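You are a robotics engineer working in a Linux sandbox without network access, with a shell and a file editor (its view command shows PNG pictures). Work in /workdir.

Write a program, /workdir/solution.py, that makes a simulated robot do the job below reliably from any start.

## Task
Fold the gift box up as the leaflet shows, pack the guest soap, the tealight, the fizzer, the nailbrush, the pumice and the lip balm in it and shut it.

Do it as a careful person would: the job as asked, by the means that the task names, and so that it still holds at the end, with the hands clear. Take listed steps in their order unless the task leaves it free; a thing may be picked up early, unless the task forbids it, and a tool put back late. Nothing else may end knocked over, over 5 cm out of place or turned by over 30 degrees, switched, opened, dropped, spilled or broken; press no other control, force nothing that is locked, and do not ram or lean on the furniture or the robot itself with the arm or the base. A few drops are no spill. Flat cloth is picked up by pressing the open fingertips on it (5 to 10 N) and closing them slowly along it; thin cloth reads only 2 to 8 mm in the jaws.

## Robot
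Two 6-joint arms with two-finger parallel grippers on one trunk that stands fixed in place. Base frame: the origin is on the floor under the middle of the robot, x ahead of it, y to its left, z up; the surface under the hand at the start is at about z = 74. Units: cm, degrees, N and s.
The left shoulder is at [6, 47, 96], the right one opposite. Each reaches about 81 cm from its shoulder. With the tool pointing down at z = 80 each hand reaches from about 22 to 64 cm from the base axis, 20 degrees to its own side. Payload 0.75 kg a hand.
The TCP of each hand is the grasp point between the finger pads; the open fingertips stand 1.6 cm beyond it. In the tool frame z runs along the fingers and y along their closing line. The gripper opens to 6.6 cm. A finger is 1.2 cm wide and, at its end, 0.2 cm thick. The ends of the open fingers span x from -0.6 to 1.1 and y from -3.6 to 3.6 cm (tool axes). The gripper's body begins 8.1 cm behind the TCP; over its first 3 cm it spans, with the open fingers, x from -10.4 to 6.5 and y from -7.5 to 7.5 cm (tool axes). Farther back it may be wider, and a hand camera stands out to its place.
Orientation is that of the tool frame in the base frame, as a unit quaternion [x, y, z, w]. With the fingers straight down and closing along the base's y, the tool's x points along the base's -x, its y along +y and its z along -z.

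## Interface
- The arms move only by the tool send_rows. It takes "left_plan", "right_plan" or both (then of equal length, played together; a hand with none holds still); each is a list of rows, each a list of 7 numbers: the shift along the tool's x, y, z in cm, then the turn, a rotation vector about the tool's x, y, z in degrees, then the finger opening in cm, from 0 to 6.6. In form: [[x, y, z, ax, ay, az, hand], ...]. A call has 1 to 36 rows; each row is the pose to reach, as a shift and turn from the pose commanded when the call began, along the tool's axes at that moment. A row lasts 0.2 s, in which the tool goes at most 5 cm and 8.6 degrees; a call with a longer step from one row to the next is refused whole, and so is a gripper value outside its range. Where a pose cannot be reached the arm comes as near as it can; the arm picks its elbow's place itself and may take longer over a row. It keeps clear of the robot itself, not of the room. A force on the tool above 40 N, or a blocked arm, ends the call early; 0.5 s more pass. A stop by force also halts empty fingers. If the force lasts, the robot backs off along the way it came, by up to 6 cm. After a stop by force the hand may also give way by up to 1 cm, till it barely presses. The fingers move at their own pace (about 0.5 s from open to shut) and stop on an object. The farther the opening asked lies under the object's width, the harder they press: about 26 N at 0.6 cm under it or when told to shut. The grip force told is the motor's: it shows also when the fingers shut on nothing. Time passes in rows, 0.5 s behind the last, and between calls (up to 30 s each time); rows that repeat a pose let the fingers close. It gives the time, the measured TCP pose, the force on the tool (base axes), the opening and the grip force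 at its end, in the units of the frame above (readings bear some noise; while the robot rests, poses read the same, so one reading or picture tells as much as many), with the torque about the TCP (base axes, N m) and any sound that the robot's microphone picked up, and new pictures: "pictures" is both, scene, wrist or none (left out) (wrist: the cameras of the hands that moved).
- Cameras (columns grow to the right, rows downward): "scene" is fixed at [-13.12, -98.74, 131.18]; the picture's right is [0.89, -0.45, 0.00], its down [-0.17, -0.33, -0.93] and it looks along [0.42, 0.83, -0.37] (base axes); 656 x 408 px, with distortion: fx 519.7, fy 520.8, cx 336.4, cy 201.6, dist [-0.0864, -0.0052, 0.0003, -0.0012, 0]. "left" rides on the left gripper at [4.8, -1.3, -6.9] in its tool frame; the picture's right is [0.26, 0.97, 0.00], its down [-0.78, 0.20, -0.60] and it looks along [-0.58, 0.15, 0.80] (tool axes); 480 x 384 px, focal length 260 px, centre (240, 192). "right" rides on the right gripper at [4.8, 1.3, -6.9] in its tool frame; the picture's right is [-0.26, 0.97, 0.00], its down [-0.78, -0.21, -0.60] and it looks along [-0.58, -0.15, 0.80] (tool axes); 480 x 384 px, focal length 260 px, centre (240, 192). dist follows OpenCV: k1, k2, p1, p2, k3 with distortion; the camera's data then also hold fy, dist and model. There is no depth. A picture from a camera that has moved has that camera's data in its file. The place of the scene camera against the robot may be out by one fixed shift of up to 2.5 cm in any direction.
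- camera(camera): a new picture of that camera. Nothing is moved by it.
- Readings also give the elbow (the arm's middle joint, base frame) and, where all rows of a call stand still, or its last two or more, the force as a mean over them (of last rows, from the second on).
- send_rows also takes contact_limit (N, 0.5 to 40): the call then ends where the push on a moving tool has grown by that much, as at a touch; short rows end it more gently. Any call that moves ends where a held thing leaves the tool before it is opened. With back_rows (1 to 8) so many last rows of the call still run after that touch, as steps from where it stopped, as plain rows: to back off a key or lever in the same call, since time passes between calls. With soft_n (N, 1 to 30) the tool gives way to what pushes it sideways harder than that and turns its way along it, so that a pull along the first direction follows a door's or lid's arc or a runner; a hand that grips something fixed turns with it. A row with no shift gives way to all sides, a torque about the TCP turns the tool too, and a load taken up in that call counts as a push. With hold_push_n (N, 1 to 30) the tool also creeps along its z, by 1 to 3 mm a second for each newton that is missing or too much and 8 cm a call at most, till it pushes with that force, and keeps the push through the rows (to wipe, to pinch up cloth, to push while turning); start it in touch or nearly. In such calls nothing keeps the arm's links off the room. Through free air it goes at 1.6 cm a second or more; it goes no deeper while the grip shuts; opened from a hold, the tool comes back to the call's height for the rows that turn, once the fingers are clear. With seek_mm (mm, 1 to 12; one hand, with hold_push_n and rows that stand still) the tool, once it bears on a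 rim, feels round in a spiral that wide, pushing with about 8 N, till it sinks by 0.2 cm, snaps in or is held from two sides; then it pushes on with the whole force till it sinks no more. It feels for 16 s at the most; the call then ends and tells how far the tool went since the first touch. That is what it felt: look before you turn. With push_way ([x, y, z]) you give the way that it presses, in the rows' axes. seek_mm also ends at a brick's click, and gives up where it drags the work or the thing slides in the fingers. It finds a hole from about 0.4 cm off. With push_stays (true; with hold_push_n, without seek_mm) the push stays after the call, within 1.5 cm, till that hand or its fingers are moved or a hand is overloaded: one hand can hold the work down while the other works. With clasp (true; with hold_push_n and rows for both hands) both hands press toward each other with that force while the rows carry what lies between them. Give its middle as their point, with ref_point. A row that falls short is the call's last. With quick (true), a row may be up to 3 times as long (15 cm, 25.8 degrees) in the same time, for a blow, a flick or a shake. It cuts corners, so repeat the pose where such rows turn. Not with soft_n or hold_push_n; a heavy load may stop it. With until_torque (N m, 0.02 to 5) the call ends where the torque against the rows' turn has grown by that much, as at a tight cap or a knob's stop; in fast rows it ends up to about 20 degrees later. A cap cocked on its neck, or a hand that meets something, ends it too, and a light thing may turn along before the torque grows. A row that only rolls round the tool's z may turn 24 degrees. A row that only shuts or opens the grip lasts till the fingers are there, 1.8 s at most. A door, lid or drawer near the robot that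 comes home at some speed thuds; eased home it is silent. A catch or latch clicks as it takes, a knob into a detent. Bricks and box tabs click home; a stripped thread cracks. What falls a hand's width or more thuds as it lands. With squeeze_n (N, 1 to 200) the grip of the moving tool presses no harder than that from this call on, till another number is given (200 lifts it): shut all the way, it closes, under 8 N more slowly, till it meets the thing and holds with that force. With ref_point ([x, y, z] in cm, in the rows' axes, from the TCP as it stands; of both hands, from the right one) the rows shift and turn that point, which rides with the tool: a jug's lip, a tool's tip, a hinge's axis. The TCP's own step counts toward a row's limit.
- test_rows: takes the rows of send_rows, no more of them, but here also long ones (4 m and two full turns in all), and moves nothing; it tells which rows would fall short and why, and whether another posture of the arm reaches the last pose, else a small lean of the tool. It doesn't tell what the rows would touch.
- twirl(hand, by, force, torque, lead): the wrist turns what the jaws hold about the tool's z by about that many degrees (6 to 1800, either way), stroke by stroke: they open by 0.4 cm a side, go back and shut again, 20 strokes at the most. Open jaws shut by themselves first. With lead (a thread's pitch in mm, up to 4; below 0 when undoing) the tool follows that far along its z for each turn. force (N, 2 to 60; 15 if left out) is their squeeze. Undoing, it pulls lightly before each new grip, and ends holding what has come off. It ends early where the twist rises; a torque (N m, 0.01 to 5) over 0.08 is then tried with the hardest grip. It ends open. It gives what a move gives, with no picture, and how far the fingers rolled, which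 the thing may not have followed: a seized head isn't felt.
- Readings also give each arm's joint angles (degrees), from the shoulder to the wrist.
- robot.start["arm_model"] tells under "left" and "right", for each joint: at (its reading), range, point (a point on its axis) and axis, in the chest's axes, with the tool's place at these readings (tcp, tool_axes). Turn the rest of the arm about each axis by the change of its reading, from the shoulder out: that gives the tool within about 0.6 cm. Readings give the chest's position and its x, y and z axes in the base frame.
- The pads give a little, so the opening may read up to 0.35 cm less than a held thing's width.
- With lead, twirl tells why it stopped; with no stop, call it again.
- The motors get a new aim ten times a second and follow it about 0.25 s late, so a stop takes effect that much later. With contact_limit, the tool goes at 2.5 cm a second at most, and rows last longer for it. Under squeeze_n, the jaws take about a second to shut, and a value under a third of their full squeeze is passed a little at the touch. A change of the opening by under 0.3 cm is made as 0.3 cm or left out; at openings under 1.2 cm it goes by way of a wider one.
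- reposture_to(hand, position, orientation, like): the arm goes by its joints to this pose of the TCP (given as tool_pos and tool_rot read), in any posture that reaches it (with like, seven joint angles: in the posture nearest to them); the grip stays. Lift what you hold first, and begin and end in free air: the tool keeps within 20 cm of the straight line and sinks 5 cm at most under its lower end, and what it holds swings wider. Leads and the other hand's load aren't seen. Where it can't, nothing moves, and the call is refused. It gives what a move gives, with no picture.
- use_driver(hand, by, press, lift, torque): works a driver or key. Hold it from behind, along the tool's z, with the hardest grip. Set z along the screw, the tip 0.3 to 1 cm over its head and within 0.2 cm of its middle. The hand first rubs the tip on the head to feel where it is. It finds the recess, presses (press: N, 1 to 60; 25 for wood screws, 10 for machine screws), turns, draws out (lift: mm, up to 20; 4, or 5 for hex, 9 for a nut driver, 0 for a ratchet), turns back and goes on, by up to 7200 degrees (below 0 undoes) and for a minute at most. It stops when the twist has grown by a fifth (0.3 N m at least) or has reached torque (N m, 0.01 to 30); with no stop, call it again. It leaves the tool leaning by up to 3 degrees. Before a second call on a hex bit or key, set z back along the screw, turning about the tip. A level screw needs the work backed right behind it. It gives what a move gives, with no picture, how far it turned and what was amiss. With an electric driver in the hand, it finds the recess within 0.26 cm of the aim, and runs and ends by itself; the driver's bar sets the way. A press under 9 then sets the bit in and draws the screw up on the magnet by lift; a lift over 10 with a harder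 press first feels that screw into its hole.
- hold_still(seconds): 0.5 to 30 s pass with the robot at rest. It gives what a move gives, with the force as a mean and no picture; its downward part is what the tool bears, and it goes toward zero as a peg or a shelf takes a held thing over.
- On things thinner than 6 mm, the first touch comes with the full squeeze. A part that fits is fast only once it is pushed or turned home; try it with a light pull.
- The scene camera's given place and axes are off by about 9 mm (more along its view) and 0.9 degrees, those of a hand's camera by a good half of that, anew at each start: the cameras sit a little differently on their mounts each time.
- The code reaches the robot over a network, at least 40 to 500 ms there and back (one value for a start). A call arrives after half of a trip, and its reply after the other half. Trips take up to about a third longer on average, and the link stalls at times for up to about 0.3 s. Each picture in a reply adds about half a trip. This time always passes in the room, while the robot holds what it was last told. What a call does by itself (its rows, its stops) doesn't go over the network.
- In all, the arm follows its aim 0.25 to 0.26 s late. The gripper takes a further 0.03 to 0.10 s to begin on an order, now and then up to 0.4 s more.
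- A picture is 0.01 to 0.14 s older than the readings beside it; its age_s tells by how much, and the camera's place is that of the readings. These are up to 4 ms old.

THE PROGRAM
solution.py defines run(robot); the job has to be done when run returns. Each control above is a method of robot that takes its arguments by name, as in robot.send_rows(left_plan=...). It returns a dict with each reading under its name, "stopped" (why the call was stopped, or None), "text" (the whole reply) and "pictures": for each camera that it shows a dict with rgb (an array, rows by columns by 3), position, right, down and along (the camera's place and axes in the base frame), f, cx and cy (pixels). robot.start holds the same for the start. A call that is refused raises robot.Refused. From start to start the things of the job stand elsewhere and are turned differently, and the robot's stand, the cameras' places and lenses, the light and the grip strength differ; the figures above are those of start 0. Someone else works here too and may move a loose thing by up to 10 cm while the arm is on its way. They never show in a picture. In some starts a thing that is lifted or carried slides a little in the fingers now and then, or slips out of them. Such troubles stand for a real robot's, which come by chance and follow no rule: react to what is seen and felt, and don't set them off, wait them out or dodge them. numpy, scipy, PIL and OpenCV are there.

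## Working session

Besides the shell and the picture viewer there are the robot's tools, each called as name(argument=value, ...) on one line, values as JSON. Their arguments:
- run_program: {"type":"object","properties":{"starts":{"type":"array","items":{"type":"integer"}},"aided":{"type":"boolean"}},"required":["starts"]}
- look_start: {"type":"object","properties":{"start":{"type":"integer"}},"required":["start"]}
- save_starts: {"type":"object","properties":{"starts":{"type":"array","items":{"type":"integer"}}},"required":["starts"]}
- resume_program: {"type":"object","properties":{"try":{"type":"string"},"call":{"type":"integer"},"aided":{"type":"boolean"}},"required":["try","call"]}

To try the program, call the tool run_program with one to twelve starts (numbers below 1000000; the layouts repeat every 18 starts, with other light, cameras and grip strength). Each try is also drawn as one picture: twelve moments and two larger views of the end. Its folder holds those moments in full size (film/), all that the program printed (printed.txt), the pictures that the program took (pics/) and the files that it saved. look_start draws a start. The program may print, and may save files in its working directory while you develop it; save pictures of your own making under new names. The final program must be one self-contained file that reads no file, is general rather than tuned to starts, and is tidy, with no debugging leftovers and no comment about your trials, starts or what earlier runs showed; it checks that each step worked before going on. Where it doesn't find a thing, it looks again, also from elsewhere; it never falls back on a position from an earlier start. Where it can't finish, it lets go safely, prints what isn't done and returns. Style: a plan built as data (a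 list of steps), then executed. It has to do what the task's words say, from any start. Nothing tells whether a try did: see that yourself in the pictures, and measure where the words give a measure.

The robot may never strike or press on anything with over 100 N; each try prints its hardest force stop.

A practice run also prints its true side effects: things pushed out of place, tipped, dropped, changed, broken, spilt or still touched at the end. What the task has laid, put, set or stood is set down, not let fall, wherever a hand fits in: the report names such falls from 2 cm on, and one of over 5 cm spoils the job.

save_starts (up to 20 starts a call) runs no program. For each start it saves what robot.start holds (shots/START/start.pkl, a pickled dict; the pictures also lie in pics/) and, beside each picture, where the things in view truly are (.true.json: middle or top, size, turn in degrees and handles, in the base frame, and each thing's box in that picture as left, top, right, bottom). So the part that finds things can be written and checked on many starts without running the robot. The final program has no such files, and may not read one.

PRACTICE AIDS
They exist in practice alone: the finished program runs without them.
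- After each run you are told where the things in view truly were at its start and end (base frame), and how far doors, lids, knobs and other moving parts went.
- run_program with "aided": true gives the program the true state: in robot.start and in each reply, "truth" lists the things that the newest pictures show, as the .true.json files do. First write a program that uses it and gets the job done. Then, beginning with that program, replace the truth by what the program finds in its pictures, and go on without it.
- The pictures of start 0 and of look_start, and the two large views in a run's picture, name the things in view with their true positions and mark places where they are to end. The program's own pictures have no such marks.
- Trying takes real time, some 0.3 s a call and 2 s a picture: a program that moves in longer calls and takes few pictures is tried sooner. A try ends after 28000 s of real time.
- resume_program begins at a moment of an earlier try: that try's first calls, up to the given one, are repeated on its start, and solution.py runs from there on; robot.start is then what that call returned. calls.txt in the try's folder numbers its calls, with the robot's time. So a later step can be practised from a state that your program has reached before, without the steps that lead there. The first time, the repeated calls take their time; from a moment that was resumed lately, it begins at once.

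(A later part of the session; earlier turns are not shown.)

```bash
cd /workdir; cat src/g_box.py src/h_stroke.py src/i_folds.py
```

```text
# ---------------------------------------------------------------- the box, the hands' shape and what is in the way

# Each panel's parent, the middle of its crease and the way out from it on the flat blank, its length and half width.
PANELS = {"front wall": (None, (0, -7.4), (0, -1), 4.71, 9.15),
          "wall top": ("front wall", (0, -12.11), (0, -1), 0.66, 8.8),
          "inner wall": ("wall top", (0, -12.77), (0, -1), 4.63, 8.7),
          "back wall": (None, (0, 7.42), (0, 1), 4.69, 9.15),
          "lid": ("back wall", (0, 12.11), (0, 1), 13.79, 8.72),
          "flap": ("lid", (0, 25.9), (0, 1), 3.9, 7.9)}
for SIDE, SIGN in (("right", 1), ("left", -1)):
    PANELS[SIDE + " side"] = (None, (9.15 * SIGN, 0), (SIGN, 0), 4.74, 7.07)
    PANELS[SIDE + " front ear"] = (SIDE + " side", (11.52 * SIGN, -7.07), (0, -1), 5.92, 2.18)
    PANELS[SIDE + " back ear"] = (SIDE + " side", (11.52 * SIGN, 7.07), (0, 1), 5.28, 2.18)
    PANELS[SIDE + " wing"] = ("lid", (8.72 * SIGN, 19.5), (SIGN, 0), 3.9, 5.3)


class Box:
    """Where the box lies and how far each crease is bent."""

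    def __init__(self, place, angles=None):
        self.place = np.array(place, float)
        self.angles = dict.fromkeys(PANELS, 0.0) | (angles or {})

    def bent(self, angles):
        return Box(self.place, self.angles | angles)

    def point(self, x, y, z=0.0):
        return on_table(self.place, vec(x, y, z))

    def way(self, x, y, z=0.0):
        return rot_z(self.place[2]) @ vec(x, y, z)

    def carry(self, panel):
        """The shift and turn that take a panel's points on the flat blank to where they are now."""
        if panel is None:
            return self.point(0, 0), rot_z(self.place[2])
        parent, (x, y), (u, v), _, _ = PANELS[panel]
        shift, rot = self.carry(parent)
        crease, bend = vec(x, y, CARD / 2), turn(self.angles[panel] * vec(v, -u, 0))
        return shift + rot @ (crease - bend @ crease), rot @ bend

    def frame(self, panel):
        """The middle of a panel's crease, and its axes: out from the crease, along it, and off its inner face."""
        _, (x, y), (u, v), _, _ = PANELS[panel]
        shift, rot = self.carry(panel)
        return shift + rot @ vec(x, y, CARD / 2), rot @ np.array([[u, abs(v), 0], [v, abs(u), 0], [0, 0, 1]])

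    def on(self, panel, out, along=0.0, off=0.0):
        crease, axes = self.frame(panel)
        return crease + axes @ (out, along, off)

    def blocks(self, without=()):
        """The panels as blocks: middle, axes and half size."""
        blocks = [(self.point(0, 0, CARD / 2), rot_z(self.place[2]), vec(9.15, 7.4, CARD / 2))]
        for panel, (_, _, _, length, half) in PANELS.items():
            if panel not in without:
                crease, axes = self.frame(panel)
                blocks.append((crease + axes[:, 0] * length / 2, axes, vec(length / 2, half, CARD / 2)))
        return blocks


def finger_points(opening):
    """Points on the edges of the fingers, from the middle of the fingertips, and the room that each wants."""
    points = [(x, side * (opening / 2 + y), -d, 0.09 * d - 0.12)
              for d in (0, 0.6, 1.2, 1.9, 2.7, 3.6, 4.6, 5.7, 7) for side in (1, -1)
              for x in (-0.47 - 0.35 * d, 0.47 + 0.21 * d) for y in (0, min(0.26 + 0.41 * d, 2.2))]
    return np.array(points)


def hand_balls(opening):
    """Balls that fill the hand: middle and radius."""
    fingers = [(-0.07 * d, side * (opening / 2 + 0.6 * r), -d, r) for d, r in ((1, 0.8), (3, 1.4), (5.5, 2), (8, 2.2))
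               for side in (1, -1)]
    rail = [(-0.4, y, -11.2, 2.3) for y in (-5.6, -2.8, 0, 2.8, 5.6)]
    return np.array(fingers + rail + [(-8.4, 0, -11, 3), (-4.5, 0, -12.5, 2.5), (4.4, 0, -9.3, 2.6),
                                      (0, 0, -14.5, 3.7), (0, 0, -18, 3.5), (0, 0, -21.6, 3.5)])


def placed(shape, tips, rots):
    """A shape's points at one or many poses of the fingertips."""
    return np.asarray(tips)[..., None, :] + shape[:, :3] @ np.swapaxes(rots, -1, -2)


def distance(points, blocks):
    """How far each point is from the nearest block."""
    nearest = np.full(points.shape[:-1], np.inf)
    for middle, axes, half in blocks:
        beyond = np.abs((points - middle) @ axes) - half
        nearest = np.minimum(nearest, np.linalg.norm(np.maximum(beyond, 0), axis=-1) + np.minimum(beyond.max(-1), 0))
    return nearest


# ---------------------------------------------------------------- strokes: fingertip paths with forces

NONE = np.zeros(3)
ROBOT_BODY = [(vec(0, 0, 76), np.eye(3), vec(18.5, 70, 9)), (vec(0, 0, 100), np.eye(3), vec(12, 35, 40))]


class Touch(NamedTuple):
    """A fingertip's place on a path, the box as it is then, the force, the way into what is touched, the opening,
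    the hand's turn from that of the stroke, and how far up the finger the card may bear."""
    point: np.ndarray
    box: Box
    force: np.ndarray = NONE
    into: np.ndarray = -UP
    opening: float = 0.0
    pitch: np.ndarray = np.eye(3)
    span: float = 0.0


class Stroke(NamedTuple):
    """A path, the turns of the hand that may do it, the way its working finger faces and the panels it works on."""
    touches: list
    turns: np.ndarray
    facing: np.ndarray = UP
    panels: tuple = ()

    def pose(self, touch, turns):
        """The fingertips' pose at a touch, for one turn of the hand or many."""
        side = -np.sign(turns[..., 1] @ self.facing)[..., None]
        rots = touch.pitch @ turns
        x, y, z = np.moveaxis(touch.into @ rots, -1, 0)
        thick = np.maximum(y * side[..., 0], 0) if touch.opening > 0 else np.abs(y)
        flank = np.maximum(0.21 * x, -0.35 * x) + 0.41 * thick - z
        bulge = 0.47 * np.abs(x) + 0.26 * thick + touch.span * np.maximum(flank, 0)
        return touch.point - side * rots[..., 1] * touch.opening / 2 - touch.into * bulge[..., None], rots


def ramps(facing, tilts, yaws=(0,), spins=range(-50, 51, 5)):
    """Turns of the hand in which the inner face of a finger looks a level way, tilted up like a ramp."""
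    down = [np.array([[0, s, 0], [s, 0, 0], [0, 0, -1]]) for s in (1, -1)]
    return np.array([rot_z(heading(facing) + yaw) @ rot_y(-tilt) @ rot_x(spin) @ hand
                     for tilt in tilts for yaw in yaws for spin in spins for hand in down])


def pointers(leans, toward=(1, 0), spread=180):
    """Turns of the hand in which the fingers lean toward a level way, give or take a spread."""
    return np.array([leaning(heading(toward) + azimuth, lean, roll) for lean in leans
                     for azimuth in np.arange(-spread, spread + 1, 15) for roll in range(-180, 180, 20)])


def hands_apart(first, second):
    """The least gap between two sets of placed balls."""
    gaps = np.linalg.norm(first[:, None, :3] - second[None, :, :3], axis=2) - first[:, None, 3] - second[None, :, 3]
    return gaps.min()


def swept(stroke, turn_of_hand, arm=None):
    """The balls of a hand along a stroke; with an arm, where it is told to be as it presses."""
    balls = []
    for touch in stroke.touches:
        pose, shape = stroke.pose(touch, turn_of_hand), hand_balls(touch.opening)
        pose = arm.pressing(*pose, touch.force) if arm and touch.force.any() else pose
        balls.append(np.column_stack([placed(shape, *pose), shape[:, 3]]))
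    return np.concatenate(balls)


def room(tips, rots, opening, blocks, for_fingers=None):
    """The room that the hand has at each pose: that of its fingers beyond what they want, and that of its body."""
    fingers, body = finger_points(opening), hand_balls(opening)[8:]
    points, balls = placed(fingers, tips, rots), placed(body, tips, rots)
    fine = np.minimum(distance(points, blocks if for_fingers is None else for_fingers), points[..., 2] - TABLE)
    rough = np.minimum(distance(balls, blocks + ROBOT_BODY), balls[..., 2] - TABLE)
    return (fine - fingers[:, 3]).min(-1), (rough - body[:, 3]).min(-1)


def rank(arm, stroke, things):
    """The turns of the hand in which an arm can do a stroke, best first, with how good each is (0 to 1)."""
    turns, worth = stroke.turns, np.ones(len(stroke.turns))
    for touch in stroke.touches:
        worth = np.minimum(worth, (arm.reach(*stroke.pose(touch, turns))[1] - 3) / 25)
    for touch in stroke.touches:
        turns, worth = turns[worth > 0], worth[worth > 0]
        fine, rough = room(*stroke.pose(touch, turns), touch.opening, touch.box.blocks() + things,
                           touch.box.blocks(stroke.panels) + things)
        worth = np.minimum(worth, np.where(fine < 0, -1, rough / 2))
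    turns, worth = turns[worth > 0], worth[worth > 0]
    order = np.argsort(-worth, kind="stable")
    return turns[order], worth[order]


def cast(arms, work, holds, things):
    """Share a stroke and one of some holds, the earlier the better, out between the arms.
    Gives the worth, the working arm, both hands' turns and the hold."""
    best = 0, None, None, None, None
    for arm, other in (arms, arms[::-1]):
        turns, worth = rank(arm, work, things)
        paths = {}
        for place, hold in enumerate(holds):
            liking = 0.8 ** place
            if not len(turns) or liking * worth[0] <= best[0]:
                break
            held, held_worth = rank(other, hold, things)
            shape = hand_balls(hold.touches[-1].opening)
            balls = placed(shape, *hold.pose(hold.touches[-1], held))
            for k in np.unique(np.geomspace(1, len(turns), 16).astype(int) - 1):
                if not len(held) or liking * worth[k] <= best[0]:
                    break
                if k not in paths:
                    paths[k] = np.concatenate([swept(work, turns[k]), swept(work, turns[k], arm) - (0, 0, 0, 1.5)])
                gaps = (cdist(balls.reshape(-1, 3), paths[k][:, :3]) - paths[k][:, 3]).min(1).reshape(len(held), -1)
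                both = liking * np.minimum(np.minimum(held_worth, worth[k]), (gaps - shape[:, 3]).min(1) / 3)
                if both.max() > best[0]:
                    best = both.max(), arm, turns[k], held[both.argmax()], hold
    return best


# ---------------------------------------------------------------- the strokes that fold the box

def torque(panel, angle):
    """What a fresh crease resists with at an angle, in N cm."""
    return PANELS[panel][4] * np.interp(angle, (0, 16, 90, 160), (0, 3.3, 3.5, 5.6))


def holding(box, x, y, force, states=()):
    """Shut fingers that press the card to the table."""
    point = box.point(x, y, CARD)
    touches = [Touch(point + 7 * UP, box)] + [Touch(point + 0.7 * UP, state) for state in states]
    touches += [Touch(point + 0.7 * UP, box), Touch(point, box, -5 * UP), Touch(point, box, -force * UP)]
    return Stroke(touches, pointers((20, 30, 38)))


def prying(box, panel, along, hinge=None, push=10.0, angle=32, away=1.3):
    """A finger slides up to a flat panel's edge, sinks its pad below it, pushes on it, lifts it and lets it down."""
    hinge, length = hinge or panel, PANELS[panel][3]
    out = box.bent({hinge: 0, panel: 0}).frame(panel)[1][:, 0]
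    edge = box.on(panel, length, along, -CARD / 2) * (1, 1, 0) + TABLE * UP
    lever = (edge - box.frame(hinge)[0]) @ out
    touches = [Touch(edge + away * out + 6 * UP, box), Touch(edge + away * out + UP, box),
               Touch(edge + away * out, box, -6 * UP), Touch(edge + 0.6 * out, box, -3 * UP - 4 * out),
               Touch(edge, box, -2 * UP - push * out), Touch(edge, box, -20 * UP - push * out),
               Touch(edge, box, -2 * UP - push * out)]
    for a in (4, 8, 12, 17, 24, angle):
        state = box.bent({hinge: box.angles[hinge] + a})
        point = edge + state.on(panel, length, along) - box.on(panel, length, along)
        touches.append(Touch(point, state, (torque(hinge, a) / lever + 2 - push * sin(a)) * UP - push * out,
                             pitch=turn(min(1.5 * a, 15) * np.cross(UP, out))))
    touches += [touches[-1]._replace(force=NONE), Touch(point + (away + 1.2) * out, box),
                Touch(edge + (away + 0.2) * out + 2 * UP, box)]
    touches = [touch._replace(opening=WIDE_OPEN) for touch in touches]
    return Stroke(touches, ramps(-out, (5,)), -out, (panel,))


def bending(box, panel, along, angle):
    """A finger gets under a panel's raised edge, carries it up and over, and goes back."""
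    length, begin = PANELS[panel][3], box.angles[panel]
    out = box.bent({panel: 0}).frame(panel)[1][:, 0]
    under = box.on(panel, length, along) * (1, 1, 0) + (TABLE + 0.1) * UP

    def at(a, share=1.0):
        state = box.bent({panel: a})
        normal = state.frame(panel)[1][:, 2]
        if a < 90:
            point = state.on(panel, length, along, -CARD / 2)
            return Touch(point - UP * min(1.5, point[2] - under[2]), state, share * torque(panel, a) / length * normal)
        return Touch(state.on(panel, length - 1.5, along, -CARD / 2), state,
                     share * torque(panel, a) / (length - 1.2) * normal, normal)

    start = [Touch(under + 1.5 * out + 6 * UP, box), Touch(under + 1.5 * out, box), Touch(under, box, -5 * out)]
    over = [at(a) for a in (30, 45, 60, 75, *np.linspace(90, angle, 5))]
    back = [at(angle - 25, 0.5), at(angle - 50, 0.2), at(angle - 80, 0), at(angle - 100, 0)]
    back.append(back[-1]._replace(point=back[-1].point + 5 * UP))
    touches = [touch._replace(opening=WIDE_OPEN) for touch in start + over + back]
    return Stroke(touches, ramps(-out, (8, 14, 20, 28), (0, -12, 12)), -out, (panel,))


def sweeping(box, ear, angle):
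    """Shut fingers push an ear round its upright crease, low and far out so that its side stays, and go back."""
    side, radius = PANELS[ear][0], PANELS[ear][3] - 1.3

    def at(a, away=0.0, push=1.0):
        state = box.bent({ear: a})
        crease, axes = state.frame(ear)
        point = crease + radius * axes[:, 0] - (CARD / 2 + away) * axes[:, 2]
        return Touch(point - 0.9 * UP, state, push * torque(ear, max(a, 0)) / radius * axes[:, 2], axes[:, 2], span=1.8)

    begin = box.angles[ear]
    first, last = at(begin, 1.5, 0), at(angle - 85, 0.8, 0)
    touches = [at(a) for a in np.linspace(begin + 5, angle, 8)] + [at(angle - 25, 0, 0.5), at(angle - 50, 0, 0), last]
    touches = [first._replace(point=first.point + 6 * UP), first, *touches]
    done = box.bent({ear: 90, side: 90})
    inward, end = done.frame(side)[1][:, 2], np.sign(PANELS[ear][1][1]) * 6.3
    for along, off, force in ((1.7 * end, 2, 0), (end, 2, 0), (end, CARD / 2, 4), (end, 2, 0)):
        touches.append(Touch(done.on(side, 3.2, along, -off), done, force * inward, inward, span=1.8))
    touches.append(touches[-1]._replace(point=touches[-1].point + 5 * UP))
    return Stroke(touches, pointers((30, 38, 45), -box.bent({ear: 0}).frame(ear)[1][:, 0], 15), UP, (ear, side))


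def rolling(box):
    """One finger raises the front wall and turns the inner wall over; with the other it pinches the two together."""
    out = box.way(0, -1)
    under = box.on("inner wall", 4.63) * (1, 1, 0) + (TABLE + 0.3) * UP

    def state(wall, fold):
        top = min(max(fold / 2, fold - 14), 90)
        return box.bent({"front wall": wall, "wall top": top, "inner wall": fold - top})

    def tilted(angle):
        return turn(angle * np.cross(UP, out))

    touches = [Touch(under + 1.5 * out + 6 * UP, box, pitch=tilted(40)), Touch(under + 1.5 * out, box, pitch=tilted(40)),
               Touch(under, box, -2 * out, pitch=tilted(40))]
    for wall, opening in ((25, 0), (40, 1.5), (55, 3.0), (72, 4.5)):
        now = state(wall, 13)
        touches.append(Touch(now.on("inner wall", 4.63, 0, -CARD / 2) - 1.6 * UP, now,
                             3.3 * now.frame("inner wall")[1][:, 2], -UP, opening, tilted(40)))
    for fold, tilt in ((30, 40), (50, 40), (70, 35), (90, 25), (110, 10), (128, 0), (143, 0)):
        now = state(90, fold)
        lever = np.interp(fold, (30, 110, 143), (3.3, 3.4, 4.4))
        normal, point = now.frame("inner wall")[1][:, 2], now.on("inner wall", lever, 0, -CARD / 2)
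        force = 24 / lever * normal
        opening = ((box.point(0, -7.55) - point) @ out) / cos(tilt) + np.interp(fold, (30, 50, 110), (2, 1.2, 0))
        if fold > 90:
            force = force * UP - 5 * out
        touches.append(Touch(point, now, force, normal, opening, tilted(tilt)))
    for opening, press in ((3.3, 7), (2.5, 2), (1.8, 0), (1.2, 0)):
        touches.append(Touch(box.point(0, opening - 7.55, CARD), now, -press * UP - 4 * out, opening=opening))
    return Stroke(touches, ramps(out, (0,), spins=range(-30, 31, 5)), out, ("front wall", "wall top", "inner wall"))


def on_lid(box, wall, lid, reach, force, away=0.0):
    """Shut fingers on the lid's outer face."""
    state = box.bent({"back wall": wall, "lid": lid})
    normal = state.frame("lid")[1][:, 2]
    return Touch(state.on("lid", reach, 0, -CARD / 2 - away), state, force * normal, normal)


def under_lid(box, wall, lid, force, away=0.0):
    """Shut fingers with the lid's end on their back."""
    state = box.bent({"back wall": wall, "lid": lid})
    point = state.on("lid", PANELS["lid"][3], 0, -CARD / 2) + box.way(0, away - 1, -2.3)
    return Touch(np.maximum(point, (-np.inf, -np.inf, TABLE + 0.1)), state, force * state.frame("lid")[1][:, 2])


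def hoisting(box, wing):
    """The fingers take a wing and swing the lid up by it, so that the back wall's crease bends and not the lid's."""
    facing = box.way(1, 0)

    def at(wall, opening, out=2.2, force=0.0):
        state = box.bent({"back wall": wall, "lid": box.angles["lid"] + force})
        axes = state.frame("lid")[1]
        return Touch(state.on(wing, out, 0.5) - facing * opening / 2, state, force * (axes[:, 2] + axes[:, 0]), -UP, opening,
                     turn(0.5 * wall * facing))

    begin = box.angles["back wall"]
    touches = [at(begin, 3, 8), at(begin, 3), at(begin, 0.01)]
    touches += [at(wall, 0.01, force=2.5) for wall in np.linspace(begin + 8, 62, 6)]
    touches += [at(48, 0.01), at(32, 0.01), at(32, 3), at(32, 3, 8)]
    return Stroke(touches, ramps(facing, (0,), spins=range(-35, 36, 5)), facing, (wing,))


def uprighting(box):
    """The way up from where the lid rests: under its end and down its face, till the back wall stands."""
    wall, lid = box.angles["back wall"], box.angles["lid"]
    first = under_lid(box, wall, lid, 0, 3.5) if wall + lid < 60 else on_lid(box, wall, lid, 11.5, 0, 2)
    touches = [first._replace(point=first.point + box.way(0, 2, 8)), first]
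    touches += [under_lid(box, slope - lid - 4, lid + 4, 1.5) for slope in (40, 54) if slope > wall + lid + 4]
    touches += [on_lid(box, slope - lid - 6, lid + 6, reach, force)
                for slope, reach, force in ((68, 11.5, 2), (78, 9, 2.5), (86, 7, 3)) if slope > wall + lid + 6]
    return touches + [on_lid(box, 90, lid + 10, 5, 4), on_lid(box, 90, max(lid + 14, 25), 4.5, 6)]


def raising(box):
    """Shut fingers raise the lid till the back wall stands, and let it sink back."""
    touches = uprighting(box)
    touches += [on_lid(box, 75, 8, 7, 1), on_lid(box, 62, 6, 11.5, 0), under_lid(box, 42, 5, 0, 3)]
    touches.append(touches[-1]._replace(point=touches[-1].point + box.way(0, 2, 8)))
    return Stroke(touches, pointers((46, 52, 58), box.way(0, -1), 30), UP, ("lid", "flap"))


def steadying(box, x, force, states):
    """Shut fingers that press on the front wall's top from outside."""
    point = box.point(x, -7.25, 5.0)
    touches = [Touch(point + 5 * UP, box)] + [Touch(point + 0.7 * UP, state) for state in states]
    touches += [Touch(point + 0.7 * UP, box), Touch(point, box, -5 * UP), Touch(point, box, -force * UP)]
    return Stroke(touches, pointers((38, 45, 52), box.way(0, 1), 45))


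def shutting(box):
    """Shut fingers push the lid from behind, over and down."""
    touches = uprighting(box) + [on_lid(box, wall, lid, reach, force) for wall, lid, reach, force in (
        (90, 40, 4.5, 7), (90, 50, 5.5, 6), (89, 60, 6, 5), (88, 68, 6, 6), (88, 68, 6, 10), (88, 75, 6, 12), (88, 81, 6, 14),
        (88, 92, 6, 20))]
    touches.append(on_lid(box, 88, 92, 6, 0, 6))
    return Stroke(touches, pointers((46, 52, 58), box.way(0, -1), 30), UP, ("lid", "flap", "back wall"))


def tucking(box):
    """Shut fingers fold the flap of the lowered lid back and go down with it."""
    def at(lid, flap, away=0.0):
        state = box.bent({"back wall": 88, "lid": lid, "flap": flap})
        normal = state.frame("flap")[1][:, 2]
        force = 0.0 if away else 0.19 * (flap - box.angles["flap"] + 8)
        return Touch(state.on("flap", 2.4, 0, -CARD / 2 - away), state, force * normal, normal)

    begin = box.angles["flap"]
    clear = Touch(box.point(0, -10.5, 8), box.bent({"back wall": 88, "lid": 60}))
    return [clear, at(68, begin, 1.2), at(68, begin + 5), at(68, 90), at(68, 101), at(68, 112), at(75, 107), at(80, 102), clear]
```

```bash
cd /workdir; cat src/j_work.py dev/harness.py exp/lib.py exp/e29.py
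```

```text
# ---------------------------------------------------------------- moving among the things on the table

HOME = vec(25, -5, 90, 0, 80, 0)


class Bench:
    """Both hands at the box: what is known of the table, and the moves that all steps are made of."""

    def __init__(self, hands, box):
        self.hands = hands
        self.box = box
        self.things = []
        self.holder = None
        self.depth = dict.fromkeys(hands.arms, 0.0)

    def clearance(self, arm, course, opening):
        """The least room that a hand has on a course of joint readings."""
        tips, rots = map(np.array, zip(*(arm.pose(q) for q in course)))
        fine, rough = room(tips, rots, opening, self.box.blocks() + self.things)
        other = self.hands.other(arm)
        mine, theirs = hand_balls(opening), hand_balls(other.opening)
        gaps = cdist(placed(mine, tips, rots).reshape(-1, 3), placed(theirs, *other.pose())) - theirs[:, 3]
        return np.min([fine, rough, (gaps.min(1).reshape(len(tips), -1) - mine[:, 3]).min(1)], 0)

    def route(self, arm, q, opening):
        """Rows that take an arm through free air to these readings."""
        def leg(begin, end):
            for lift in (0, 4, 8, 14, 22, 32):
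                times = np.linspace(0, 1, 17)[:, None]
                course = begin + (end - begin) * times - lift * np.sin(np.pi * times) * (0, 1, 0, 0, 0, 0)
                free = self.clearance(arm, course, max(opening, arm.opening))
                if np.all(free >= np.minimum(1.5, np.minimum(free[0] + 6 * times[:, 0], free[-1] + 6 - 6 * times[:, 0]))
                          - 0.01):
                    return self.hands.follow(arm, course, opening)

        def raised(joints):
            return joints - (8, 12, 0, 0, 0, 0)

        def parked(joints):
            return np.append(HOME[:5], joints[5])

        for stops in ([], [raised(arm.aim), raised(q)], [raised(arm.aim), parked(arm.aim), parked(q), raised(q)]):
            stops = [arm.aim] + stops + [q]
            legs = [leg(a, b) for a, b in zip(stops, stops[1:])]
            if all(legs):
                return sum(legs, [])
        raise Failed("the %s hand finds no free way" % arm.name)

    def travel(self, arm, tip, rot, opening):
        self.hands.anchor(arm)
        if not self.hands.play({arm: self.route(arm, arm.reach(tip, rot)[0], opening)}):
            raise Failed("the %s hand was stopped on its way" % arm.name)

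    def park(self, arm):
        self.travel(arm, *arm.pose(np.append(HOME[:5], arm.aim[5])), arm.opening)

    def aim(self, arm, stroke, turn_of_hand, touch):
        tip, rot = stroke.pose(touch, turn_of_hand)
        return *arm.pressing(tip + self.depth[arm] * UP, rot, touch.force), touch.opening

    def run(self, arm, stroke, turn_of_hand, touches, speed=5.0, rest=1, **options):
        """Play touches of a stroke, while the holding hand leans against their level push."""
        plans = {arm: []}
        for touch in touches:
            rows = self.hands.line(arm, [self.aim(arm, stroke, turn_of_hand, touch)], speed, (plans[arm] or [None])[-1])
            plans[arm] += rows
            if self.holder and self.holder[0] is not arm:
                other, hold, held = self.holder
                press = hold.touches[-1]
                press = press._replace(force=press.force - touch.force * (0.6, 0.6, 0))
                begin = plans.setdefault(other, [])[-1][0] if plans.get(other) else other.aim
                end = other.reach(*self.aim(other, hold, held, press)[:2])[0]
                plans[other] = plans.get(other, []) + [(begin + (end - begin) * (k + 1) / len(rows), other.opening)
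                                                       for k in range(len(rows))]
        plans = {mover: rows for mover, rows in plans.items()
                 if mover is arm or max(np.abs(q - mover.aim).max() for q, _ in rows) > 0.15}
        return self.hands.play(plans, rest, **options)

    def miss(self, arm, stroke, turn_of_hand, touch):
        """How far the fingertip is from where a touch wants it."""
        tip, rot = arm.pose()
        return tip - self.depth[arm] * UP - stroke.pose(touch, touch.pitch.T @ rot)[0]

    def drive(self, arm, stroke, turn_of_hand, touches, most=14.0):
        """Play touches one by one and adapt the push so that the fingertip keeps up. Gives the last lag."""
        extra = 0.0
        for k, touch in enumerate(touches + touches[-1:] * 3):
            way = unit(touch.force)
            if not self.run(arm, stroke, turn_of_hand, [touch._replace(force=touch.force + extra * way)], 6.0, 0):
                raise Failed("the %s hand was stopped" % arm.name)
            lag = -self.miss(arm, stroke, turn_of_hand, touch) @ way
            if k >= len(touches) - 1 and lag < 0.25:
                break
            give = (arm.pose(arm.joints + arm.give(arm.joints) @ way)[0] - arm.pose()[0]) @ way
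            extra = np.clip(extra + 0.6 * lag / give, -0.7 * np.linalg.norm(touch.force), most)
        return lag

    def drag(self, shift):
        """The holding hand slides the box over the table."""
        arm, hold, held = self.holder
        press = hold.touches[-1]
        begin, arm.steady = arm.pose()[0], False
        pull = press._replace(force=2.5 * unit(shift) - 7 * UP)
        self.run(arm, hold, held, [pull, pull._replace(point=press.point + shift),
                                   press._replace(point=press.point + shift, force=-7 * UP)], 4)
        moved = (arm.pose()[0] - begin) * (1, 1, 0)
        self.box = Box(self.box.place + moved, self.box.angles)
        self.holder = arm, hold._replace(touches=[t._replace(point=t.point + moved) for t in hold.touches]), held

    def enter(self, arm, stroke, turn_of_hand):
        first = stroke.touches[0]
        self.travel(arm, *stroke.pose(first, turn_of_hand), first.opening)

    def let_go(self):
        """The holding hand leaves the box."""
        if self.holder:
            arm, hold, turn_of_hand = self.holder
            arm.steady = False
            self.run(arm, hold, turn_of_hand, [hold.touches[-2], hold.touches[-3], hold.touches[0]], 8, 0)
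            self.holder = None

    def prepare(self, work, holds):
        """Choose the arms, put a hold on and bring the working hand to its start. Gives that arm and its turn."""
        worth, arm, turn_of_hand, held, hold = cast(self.hands.arms, work, holds, self.things)
        if arm is None:
            raise Failed("no way was found for the hands")
        print('cast %.2f %s hold %d lean %.0f' % (worth, arm.name, [h is hold for h in holds].index(True), np.degrees(np.arccos(-turn_of_hand[2, 2]))))
        other = self.hands.other(arm)
        self.let_go()
        self.park(arm)
        self.enter(other, hold, held)
        self.run(other, hold, held, hold.touches[-3:-2], 10)
        self.run(other, hold, held, hold.touches[-2:], 3)
        self.holder, other.steady = (other, hold, held), True
        self.enter(arm, work, turn_of_hand)
        return arm, turn_of_hand

import pickle, base64, zlib, time
np.set_printoptions(suppress=True, linewidth=200, precision=2)
class Rec:
    """records every call"""
    def __init__(s, robot, n0=0):
        s.robot=robot; s.start=robot.start; s.Refused=robot.Refused; s.log=[]; s.n=n0; s.truth={}; s.fresh={}; s.hands=None
        s.eat(robot.start)
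    def eat(s, r):
        if r.get('truth') and r.get('pictures'):
            s.fresh={t['name'].replace('gift box ',''):t for t in r['truth']}; s.truth.update(s.fresh)
    def __getattr__(s, k):
        f=getattr(s.robot,k)
        def g(**kw):
            r=f(**kw); s.n+=1; s.eat(r)
            e=dict(n=s.n,call=k,kw=kw,reply={a:b for a,b in r.items() if a!='pictures'},pics=list(r.get('pictures',{})))
            if s.hands is not None: e['arms']={a.name:dict(aim=a.aim.copy(),cal=a.calibration.copy(),drag=a.drag.copy()) for a in s.hands.arms}
            s.log.append(e)
            if r.get('stopped') or 'out of reach' in r.get('text','') or any(not l.startswith(('left','right','time','chest','taken','stops so')) for l in r.get('text','').split('\n') if l):
                print('  !!',s.n,r.get('stopped'),[l for l in r['text'].split('\n') if l and not l.startswith(('left','right','time','chest','taken','stops so','stopped')) or 'reach' in l])
            return r
        return g
    def save(s): pickle.dump(s.log,open('log.pkl','wb'))
    def angles(s):
        ab=lambda k:''.join(w[0] for w in k.split()).upper() if ' ' in k else k
        b=s.fresh.get('gift box',{})
        return ' '.join('%s=%.0f'%(ab(k),t['now']) for k,t in sorted(s.fresh.items()) if 'now' in t)+' box %s %s tilt %s'%(b.get('centre'),b.get('yaw'),b.get('tilt'))
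def _news(s):
    now=dict(x.split('=') for x in s.angles().split(' box')[0].split()); now['box']=s.angles().split(' box')[1]
    old=s.__dict__.setdefault('_old',{}); out=' '.join('%s=%s'%(k,v) for k,v in now.items() if old.get(k,'0')!=v.replace('-0','0') and 'None' not in v)
    old.update({k:v.replace('-0','0') for k,v in now.items()}); return out
Rec.news=_news
def truth_place(rec,b,offset=(0.5,0.05,0.6)):
    t=rec.truth['gift box']; p=vec(*t['centre'][:2],t['yaw'])+offset; print('  place',b.box.place.round(2),'->',p.round(2)); b.box=Box(p,b.box.angles)
def checkpoint(rec, hands, name, **more):
    st=dict(n=rec.n,arms=[dict(a.__dict__) for a in hands.arms],**more)
    pickle.dump(st,open('ck_%s.pkl'%name,'wb')); print('checkpoint',name,'call',rec.n,'t',hands.reply.get('time'))
def begin(robot):
    st=pickle.loads(zlib.decompress(base64.b64decode(STATE))) if STATE else None
    rec=Rec(robot,st['n'] if st else 0); hands=Hands(rec); rec.hands=hands
    if st:
        for a,d in zip(hands.arms,st['arms']): a.__dict__.update(d)
    return rec,hands,st
def show(hands,arm,tag=''):
    p,R=arm.pose(); g,G=arm.goal
    print(tag,hands.robot.n,arm.name[0],'goal',g.round(2),'err',(p-g).round(2),turn_vector(R@G.T).round(1),'dq',(arm.joints-arm.aim).round(1),'F',arm.force,'gap',arm.gap)
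def snap(rec,hands,tag,cam='scene'):
    rec.camera(camera=cam); print(tag,rec.n,rec.angles())
def hop(hands,arm,tip,rot,opening):
    q,m=arm.reach(tip,rot)
    if m<3: print('   margin',arm.name,m.round(1),q.round(0))
    return hands.swing(arm,q,opening)

def bench_of(rec,hands,st):
    b=Bench(hands,Box(st['place'],st.get('angles')))
    b.things=st.get('things') or [(np.array(c,float),rot_z(y),np.array(s)/2) for c,s,y in (((44,30.3,74.9),(5.2,3.5,1.8),-146),((43.7,20.1,74.8),(3.8,3.8,1.6),145),((55.6,30.8,74.9),(4,4,1.8),0),((61.4,-27,74.9),(5.4,2.8,1.9),167),((54,-47.4,74.9),(5,3.2,1.8),-47),((44,-40.2,74.9),(4,4,1.8),29))]
    if st.get('depth'): b.depth=dict(zip(hands.arms,st['depth']))
    if st.get('holder'):
        i,t,rest,held=st['holder']; b.holder=hands.arms[i],Stroke([Touch(p,b.box,f) for p,f in t],*rest),held
    return b
def keep(rec,b,name,**more):
    h=b.holder and (b.hands.arms.index(b.holder[0]),[(t.point,t.force) for t in b.holder[1].touches],tuple(b.holder[1][1:]),b.holder[2])
    checkpoint(rec,b.hands,name,place=b.box.place,angles=b.box.angles,things=b.things,depth=list(b.depth.values()),holder=h,**more)
def tell(rec,b,arm,work,T,touch,tag=''):
    m=b.miss(arm,work,T,touch)@rot_z(b.box.place[2])
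    print(tag,rec.n,'miss',m.round(2),'F',(arm.force@rot_z(b.box.place[2])).round(0),'|',rec.news())
def wait(rec,b,arm,s):
    rec.hold_still(seconds=s); rec.camera(camera='scene'); print(' held',rec.news())
def learn(rec,b,*ps):
    for q in ps: b.box.angles[q]=rec.truth[q]['now']
def retruth(rec,b):
    t=rec.truth['gift box']; b.box=Box(vec(*t['centre'][:2],t['yaw'])+OFFSET,b.box.angles)
OFFSET=(0.5,0.05,0.6)
def pry(rec,b,arm,T,p,along,hinge=None,push=10,tries=3,angle=32,away=1.3):
    for k in range(tries):
        w=prying(b.box,p,along,hinge,push,angle,away); t=w.touches; out=-w.facing
        assert b.run(arm,w,T,t[1:3]); m=b.miss(arm,w,T,t[2]); b.depth[arm]+=m[2]
        b.run(arm,w,T,t[3:7],rest=1,pictures='scene'); m=b.miss(arm,w,T,t[6])
        print(' depth %.2f edge out %.2f up %.2f'%(b.depth[arm],m@out,m[2]),'sig',rec.fresh.get(hinge or p,{}).get('now'),end='')
        b.run(arm,w,T,t[7:13],1.2,pictures='scene'); tell(rec,b,arm,w,T,t[12],' lift')
        ok=(b.miss(arm,w,T,t[12])-m)@out>-1.5
        b.run(arm,w,T,t[13:],8,pictures='scene'); print(' free',ok,rec.news()); retruth(rec,b)
        if ok: return True
    raise Failed('pry')
def bend(rec,b,arm,w,T,hold):
    t=w.touches
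    b.run(arm,w,T,t[1:7])
    b.drive(arm,w,T,t[7:12])
    wait(rec,b,arm,hold)
    b.run(arm,w,T,t[12:],pictures='scene'); print(' free',rec.news())
def side(rec,b,p,along,holds,hold=0.5,angle=155):
    w=prying(b.box,p,along); w2=bending(b.box.bent({p:12}),p,along,angle)
    arm,T=b.prepare(w._replace(touches=w.touches+w2.touches),[holding(b.box,*h,24) for h in holds])
    snap(rec,b.hands,''); retruth(rec,b)
    pry(rec,b,arm,T,p,along)
    bend(rec,b,arm,bending(b.box.bent({p:12}),p,along,angle),T,hold)
    learn(rec,b,p,*[q for q in PANELS if PANELS[q][0]==p and q in rec.truth]); retruth(rec,b)
def ear(rec,b,p,angle):
    w=sweeping(b.box,p,angle); t=w.touches; sx=1 if 'right' in p else -1; sy=1 if 'back' in p else -1
    arm,T=b.prepare(w,[holding(b.box,-sx*x,-sy*y,15) for x,y in ((2,2),(4,4),(0,5))])
    b.run(arm,w,T,t[1:10],8,3,pictures='scene'); tell(rec,b,arm,w,T,t[9],'end')
    b.run(arm,w,T,t[10:13],8,pictures='scene'); print(' free',rec.news())
    b.run(arm,w,T,t[13:],6,pictures='scene'); print(' pushed',rec.news())
    learn(rec,b,p,PANELS[p][0])

def front(rec,b):
    w=prying(b.box,'inner wall',0,'front wall',8); w2=rolling(b.box.bent({'front wall':10}))
    holds=[holding(b.box,0,y,20) for y in (4,6)]
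    arm,T=b.prepare(w,holds); snap(rec,b.hands,''); retruth(rec,b)
    pry(rec,b,arm,T,'inner wall',0,'front wall',8); learn(rec,b,'front wall','wall top','inner wall')
    keep(rec,b,'pried'); roll(rec,b)
def roll(rec,b):
    w=rolling(b.box); t=w.touches
    arm,T=b.prepare(w,[holding(b.box,0,y,22) for y in (1,3,5)]); snap(rec,b.hands,''); retruth(rec,b); w=rolling(b.box); t=w.touches
    keep(rec,b,'rollstart',T=T)
    for i,j in ((1,7),(7,8),(8,9),(9,10),(10,11),(11,12),(12,13),(13,14),(14,15),(15,16)):
        b.run(arm,w,T,t[i:j],3,pictures='scene'); tell(rec,b,arm,w,T,t[j-1],'roll gap %.2f/%.2f'%(arm.gap,arm.opening))
    keep(rec,b,'pinched',T=T)
    b.run(arm,w,T,[t[-1]._replace(opening=0.0,force=NONE,point=t[-1].point+0.48*w.facing)],3,3,pictures='both'); tell(rec,b,arm,w,T,t[-1],'shut gap %.2f'%arm.gap)
    tip,rot=arm.goal
    b.hands.move(arm,[(tip,rot,2.5),(tip,rot,2.5),(tip,rot,2.5)],pictures='scene'); print('opened',rec.news())
    b.hands.move(arm,[(tip+7*UP,rot,2.5)],pictures='both'); print('up',rec.news())
def tname(p): return p.replace(' wing',' lid wing').replace('flap','lid flap')
def learn(rec,b,*ps):
    for q in ps:
        if tname(q) in rec.truth: b.box.angles[q]=rec.truth[tname(q)]['now']
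def lidpart(rec,b,p,along,holds,angle,hold=0.5):
    w=prying(b.box,p,along); w2=bending(b.box.bent({p:12}),p,along,angle)
    arm,T=b.prepare(w._replace(touches=w.touches+w2.touches),[holding(b.box,*h,22) for h in holds])
    snap(rec,b.hands,''); retruth(rec,b)
    pry(rec,b,arm,T,p,along)
    bend(rec,b,arm,bending(b.box.bent({p:12}),p,along,angle),T,hold)
    learn(rec,b,p,'lid','back wall'); retruth(rec,b)
def both(b,parts,speed=3,rest=1,**o):
    plans={a:b.hands.line(a,[b.aim(a,w,T,t)],speed) for a,w,T,t in parts}
    n=max(map(len,plans.values()))
    plans={a:[(a.aim+(r[-1][0]-a.aim)*(k+1)/n,r[-1][1]) for k in range(n)] for a,r in plans.items()}
    return b.hands.play(plans,rest,**o)
def tuck(rec,b,arm,w,T):
    t=w.touches; n=len(t); other,hold,held=b.holder
    other.steady=False; b.holder=None; u=tucking(b.box); back=b.box.way(0,1)
    b.run(other,hold,held,[hold.touches[-3],u[0]],6,pictures='scene'); tell(rec,b,arm,w,T,t[-7],'left off')
    b.run(arm,w,T,t[-6:-5],3,pictures='scene'); tell(rec,b,arm,w,T,t[-6],'lowered')
    b.run(other,hold,held,u[1:3],4,pictures='scene'); tell(rec,b,other,hold,held,u[2],'touch')
    for k,j,f in ((3,-6,1),(4,-5,2),(5,-5,3),(6,-4,3),(7,-3,3)):
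        r=t[j]._replace(force=t[j].force-f*back)
        both(b,[(arm,w,T,r),(other,hold,held,u[k])],pictures='scene'); print('   R',(b.miss(arm,w,T,r)@rot_z(b.box.place[2])).round(2),end=' '); tell(rec,b,other,hold,held,u[k],'tuck %d'%k)
    b.run(other,hold,held,u[8:],5,pictures='scene'); tell(rec,b,arm,w,T,t[-3],'left away')
    b.run(arm,w,T,t[-2:-1],3,pictures='scene'); tell(rec,b,arm,w,T,t[-2],'pressed')
    b.run(arm,w,T,t[-1:],3,pictures='scene'); print('free',rec.news())
def run(robot):
    rec,hands,st=begin(robot); b=bench_of(rec,hands,st)
    try:
        w=hoisting(b.box,'right wing'); t=w.touches
        arm,T=b.prepare(w,[holding(b.box,0,y,18) for y in (0,-2,2)]); snap(rec,hands,''); retruth(rec,b); w=hoisting(b.box,'right wing'); t=w.touches
        assert b.run(arm,w,T,t[1:2]); b.run(arm,w,T,t[2:3],rest=4)
        for i,j in ((3,6),(6,9)):
            assert b.run(arm,w,T,t[i:j],pictures='both'); tell(rec,b,arm,w,T,t[j-1],'hoist %.2f'%arm.gap)
        b.run(arm,w,T,t[9:11]); b.run(arm,w,T,t[11:12],rest=3); b.run(arm,w,T,t[12:],8,pictures='both'); print('free',rec.news())
        learn(rec,b,'lid','back wall','flap'); retruth(rec,b); keep(rec,b,'hoisted'); assert b.box.angles['back wall']>20
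        w=raising(b.box); t=w.touches
        arm,T=b.prepare(w,[holding(b.box,0,y,18) for y in (0,-2,2)])
        b.run(arm,w,T,t[1:-7],pictures='scene'); tell(rec,b,arm,w,T,t[-8],'raise')
        b.run(arm,w,T,t[-7:-4],pictures='scene'); tell(rec,b,arm,w,T,t[-5],'raise')
        b.run(arm,w,T,t[-4:],8,pictures='both'); print('free',rec.news()); learn(rec,b,'lid','back wall','flap'); retruth(rec,b)
        keep(rec,b,'raised'); assert b.box.angles['back wall']>30
        b.let_go(); b.hands.move(hands.left,[(hands.left.goal[0]+b.box.way(0,-8,3),hands.left.goal[1])])
        w=shutting(b.box); t=w.touches
        arm,T=b.prepare(w,[steadying(b.box,x,18,[s.box for s in t[-9:-6]]) for x in (0,)])
        b.run(arm,w,T,t[1:-6],4,pictures='scene'); tell(rec,b,arm,w,T,t[-7],'over'); retruth(rec,b); w=shutting(b.box)
        keep(rec,b,'over',T=T)
        tuck(rec,b,arm,w,T); keep(rec,b,'tucked',T=T)
        e=on_lid(b.box,88,92,12,10)
        b.run(arm,w,T,[on_lid(b.box,88,92,12,0,5),e],3,pictures='scene'); tell(rec,b,arm,w,T,e,'pressed')
        b.run(arm,w,T,[on_lid(b.box,88,92,12,0,12)],5); rec.hold_still(seconds=5); snap(rec,hands,'end')
    finally: rec.save()
```

resume_program(try="048_start2", call=214, aided=true)

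```text
start 2: the program crashed; ended at 652 s after 23 calls; force stops 0; side effects: gift box is still touched; picture: runs/051_start2/film.png
truly, at the start (base frame, cm): gift box middle [44.0, -4.9, 74.1], turned 172.0 degrees; guest soap middle [44.0, 30.3, 74.9], turned -146.0 degrees; gift box inside top [44.0, -5.1, 74.3], turned 172.0 degrees; tealight middle [43.7, 20.1, 74.8], turned 145.0 degrees; fizzer middle [55.6, 30.8, 74.9], turned -121.0 degrees; nailbrush middle [61.4, -27.0, 74.9], turned 167.0 degrees; pumice middle [54.0, -47.4, 74.9], turned -47.0 degrees; lip balm middle [44.0, -40.2, 74.9], turned 29.0 degrees; gift box right front ear middle [34.0, 6.6, 74.1], turned to -0.0 degrees (shut 90.0, open 0.0); gift box inner wall middle [46.1, 10.0, 74.1], turned to 0.0 degrees (shut 90.0, open 0.0); gift box wall top middle [45.8, 7.4, 74.1], turned to -0.0 degrees (shut 90.0, open 0.0); gift box front wall middle [45.4, 4.8, 74.1], turned to -0.0 degrees (shut 90.0, open 0.0); gift box right back ear middle [31.3, -12.9, 74.1], turned to 0.0 degrees (shut 90.0, open 0.0); gift box right side middle [32.6, -3.3, 74.1], turned to 0.0 degrees (shut 90.0, open 0.0); gift box right lid wing middle [30.9, -22.6, 74.1], turned to 0.0 degrees (shut 90.0, open 0.0); gift box back wall middle [42.7, -14.6, 74.1], turned to -0.0 degrees (shut 90.0, open 0.0)
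truly, at the end (base frame, cm): gift box middle [42.4, 5.8, 74.1], turned 171.0 degrees; guest soap middle [44.0, 30.3, 74.9], turned -146.0 degrees; gift box inside top [42.4, 5.7, 74.3], turned 171.0 degrees; nailbrush middle [61.4, -27.0, 74.9], turned 167.0 degrees; pumice middle [54.0, -47.4, 74.9], turned -47.0 degrees; lip balm middle [44.0, -40.2, 74.9], turned 29.0 degrees; gift box inner wall middle [43.4, 12.5, 76.5], turned to 85.3 degrees (shut 90.0, open 0.0); gift box wall top middle [43.4, 12.8, 78.8], turned to 93.8 degrees (shut 90.0, open 0.0); gift box right side middle [33.3, 7.2, 76.5], turned to 90.1 degrees (shut 90.0, open 0.0); gift box right back ear middle [34.9, -0.1, 76.5], turned to 92.7 degrees (shut 90.0, open 0.0); gift box left side middle [51.4, 4.5, 76.5], turned to 91.6 degrees (shut 90.0, open 0.0); gift box back wall middle [40.9, -3.7, 74.8], turned to 17.2 degrees (shut 90.0, open 0.0); gift box left back ear middle [47.7, -2.1, 76.4], turned to 91.5 degrees (shut 90.0, open 0.0); gift box lid flap middle [38.6, -19.2, 81.0], turned to 71.5 degrees (shut 90.0, open 0.0); gift box lid middle [39.6, -12.5, 77.3], turned to -2.1 degrees (shut 90.0, open 0.0); gift box left lid wing middle [48.0, -13.6, 79.1], turned to 96.7 degrees (shut 90.0, open 0.0)
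truly, parts that move: gift box right front ear turns from 90 (shut) to 0 (open) degrees: -0 at the start, -0 to 89.6 on the way, 89.6 at the end; gift box inner wall turns from 90 (shut) to 0 (open) degrees: 0 at the start, 0 to 85.3 on the way, 85.3 at the end; gift box wall top turns from 90 (shut) to 0 (open) degrees: -0 at the start, -0 to 93.9 on the way, 93.8 at the end; gift box front wall turns from 90 (shut) to 0 (open) degrees: -0 at the start, -0 to 89.4 on the way, 89.4 at the end; gift box right back ear turns from 90 (shut) to 0 (open) degrees: 0 at the start, 0 to 92.7 on the way, 92.7 at the end; gift box right side turns from 90 (shut) to 0 (open) degrees: 0 at the start, 0 to 90.1 on the way, 90.1 at the end; gift box right lid wing turns from 90 (shut) to 0 (open) degrees: 0 at the start, 0 to 96.2 on the way, 90.2 at the end; gift box back wall turns from 90 (shut) to 0 (open) degrees: -0 at the start, -0.1 to 64.1 on the way, 17.2 at the end
cast 0.25 right hold 0 lean 15
 221 BW=0 IW=85 LBE=92 LS=92 lid=-0 LF=70 RBE=93 RLW=96 RS=90 WT=94 box [42.3, 6.0, 74.1] 171.0 tilt 0
hoist 0.20 224 miss [ 0.3   0.46 -0.22] F [ 8. 11. -2.] | BW=29 IW=85 LBE=92 LS=92 lid=1 RBE=93 RLW=91 RS=90 WT=94 box= [42.3, 6.0, 74.1] 171.0 tilt 0
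hoist 0.20 225 miss [ 0.35  0.15 -0.08] F [ 9. 21. -5.] | BW=64 LLW=97 lid=-1 LF=70
free FW=89 RFE=90 RLW=90 box= [42.3, 5.9, 74.1] 171.0 tilt 0
checkpoint hoisted call 228 t 621.3
cast 0.78 right hold 0 lean 58
raise 235 miss [ 0.41 -0.32  0.04] F [5. 7. 2.] | BW=22 box= [42.4, 5.8, 74.1] 171.0 tilt 0
raise 236 miss [ 1.21 -0.61 -0.13] F [5. 7. 4.] | BW=17
free lid=-2 LF=72
checkpoint raised call 237 t 650.8
Traceback (most recent call last):
  File "solution.py", line 1318, in run
    keep(rec,b,'raised'); assert b.box.angles['back wall']>30
                                 ^^^^^^^^^^^^^^^^^^^^^^^^^^^^
AssertionError
```

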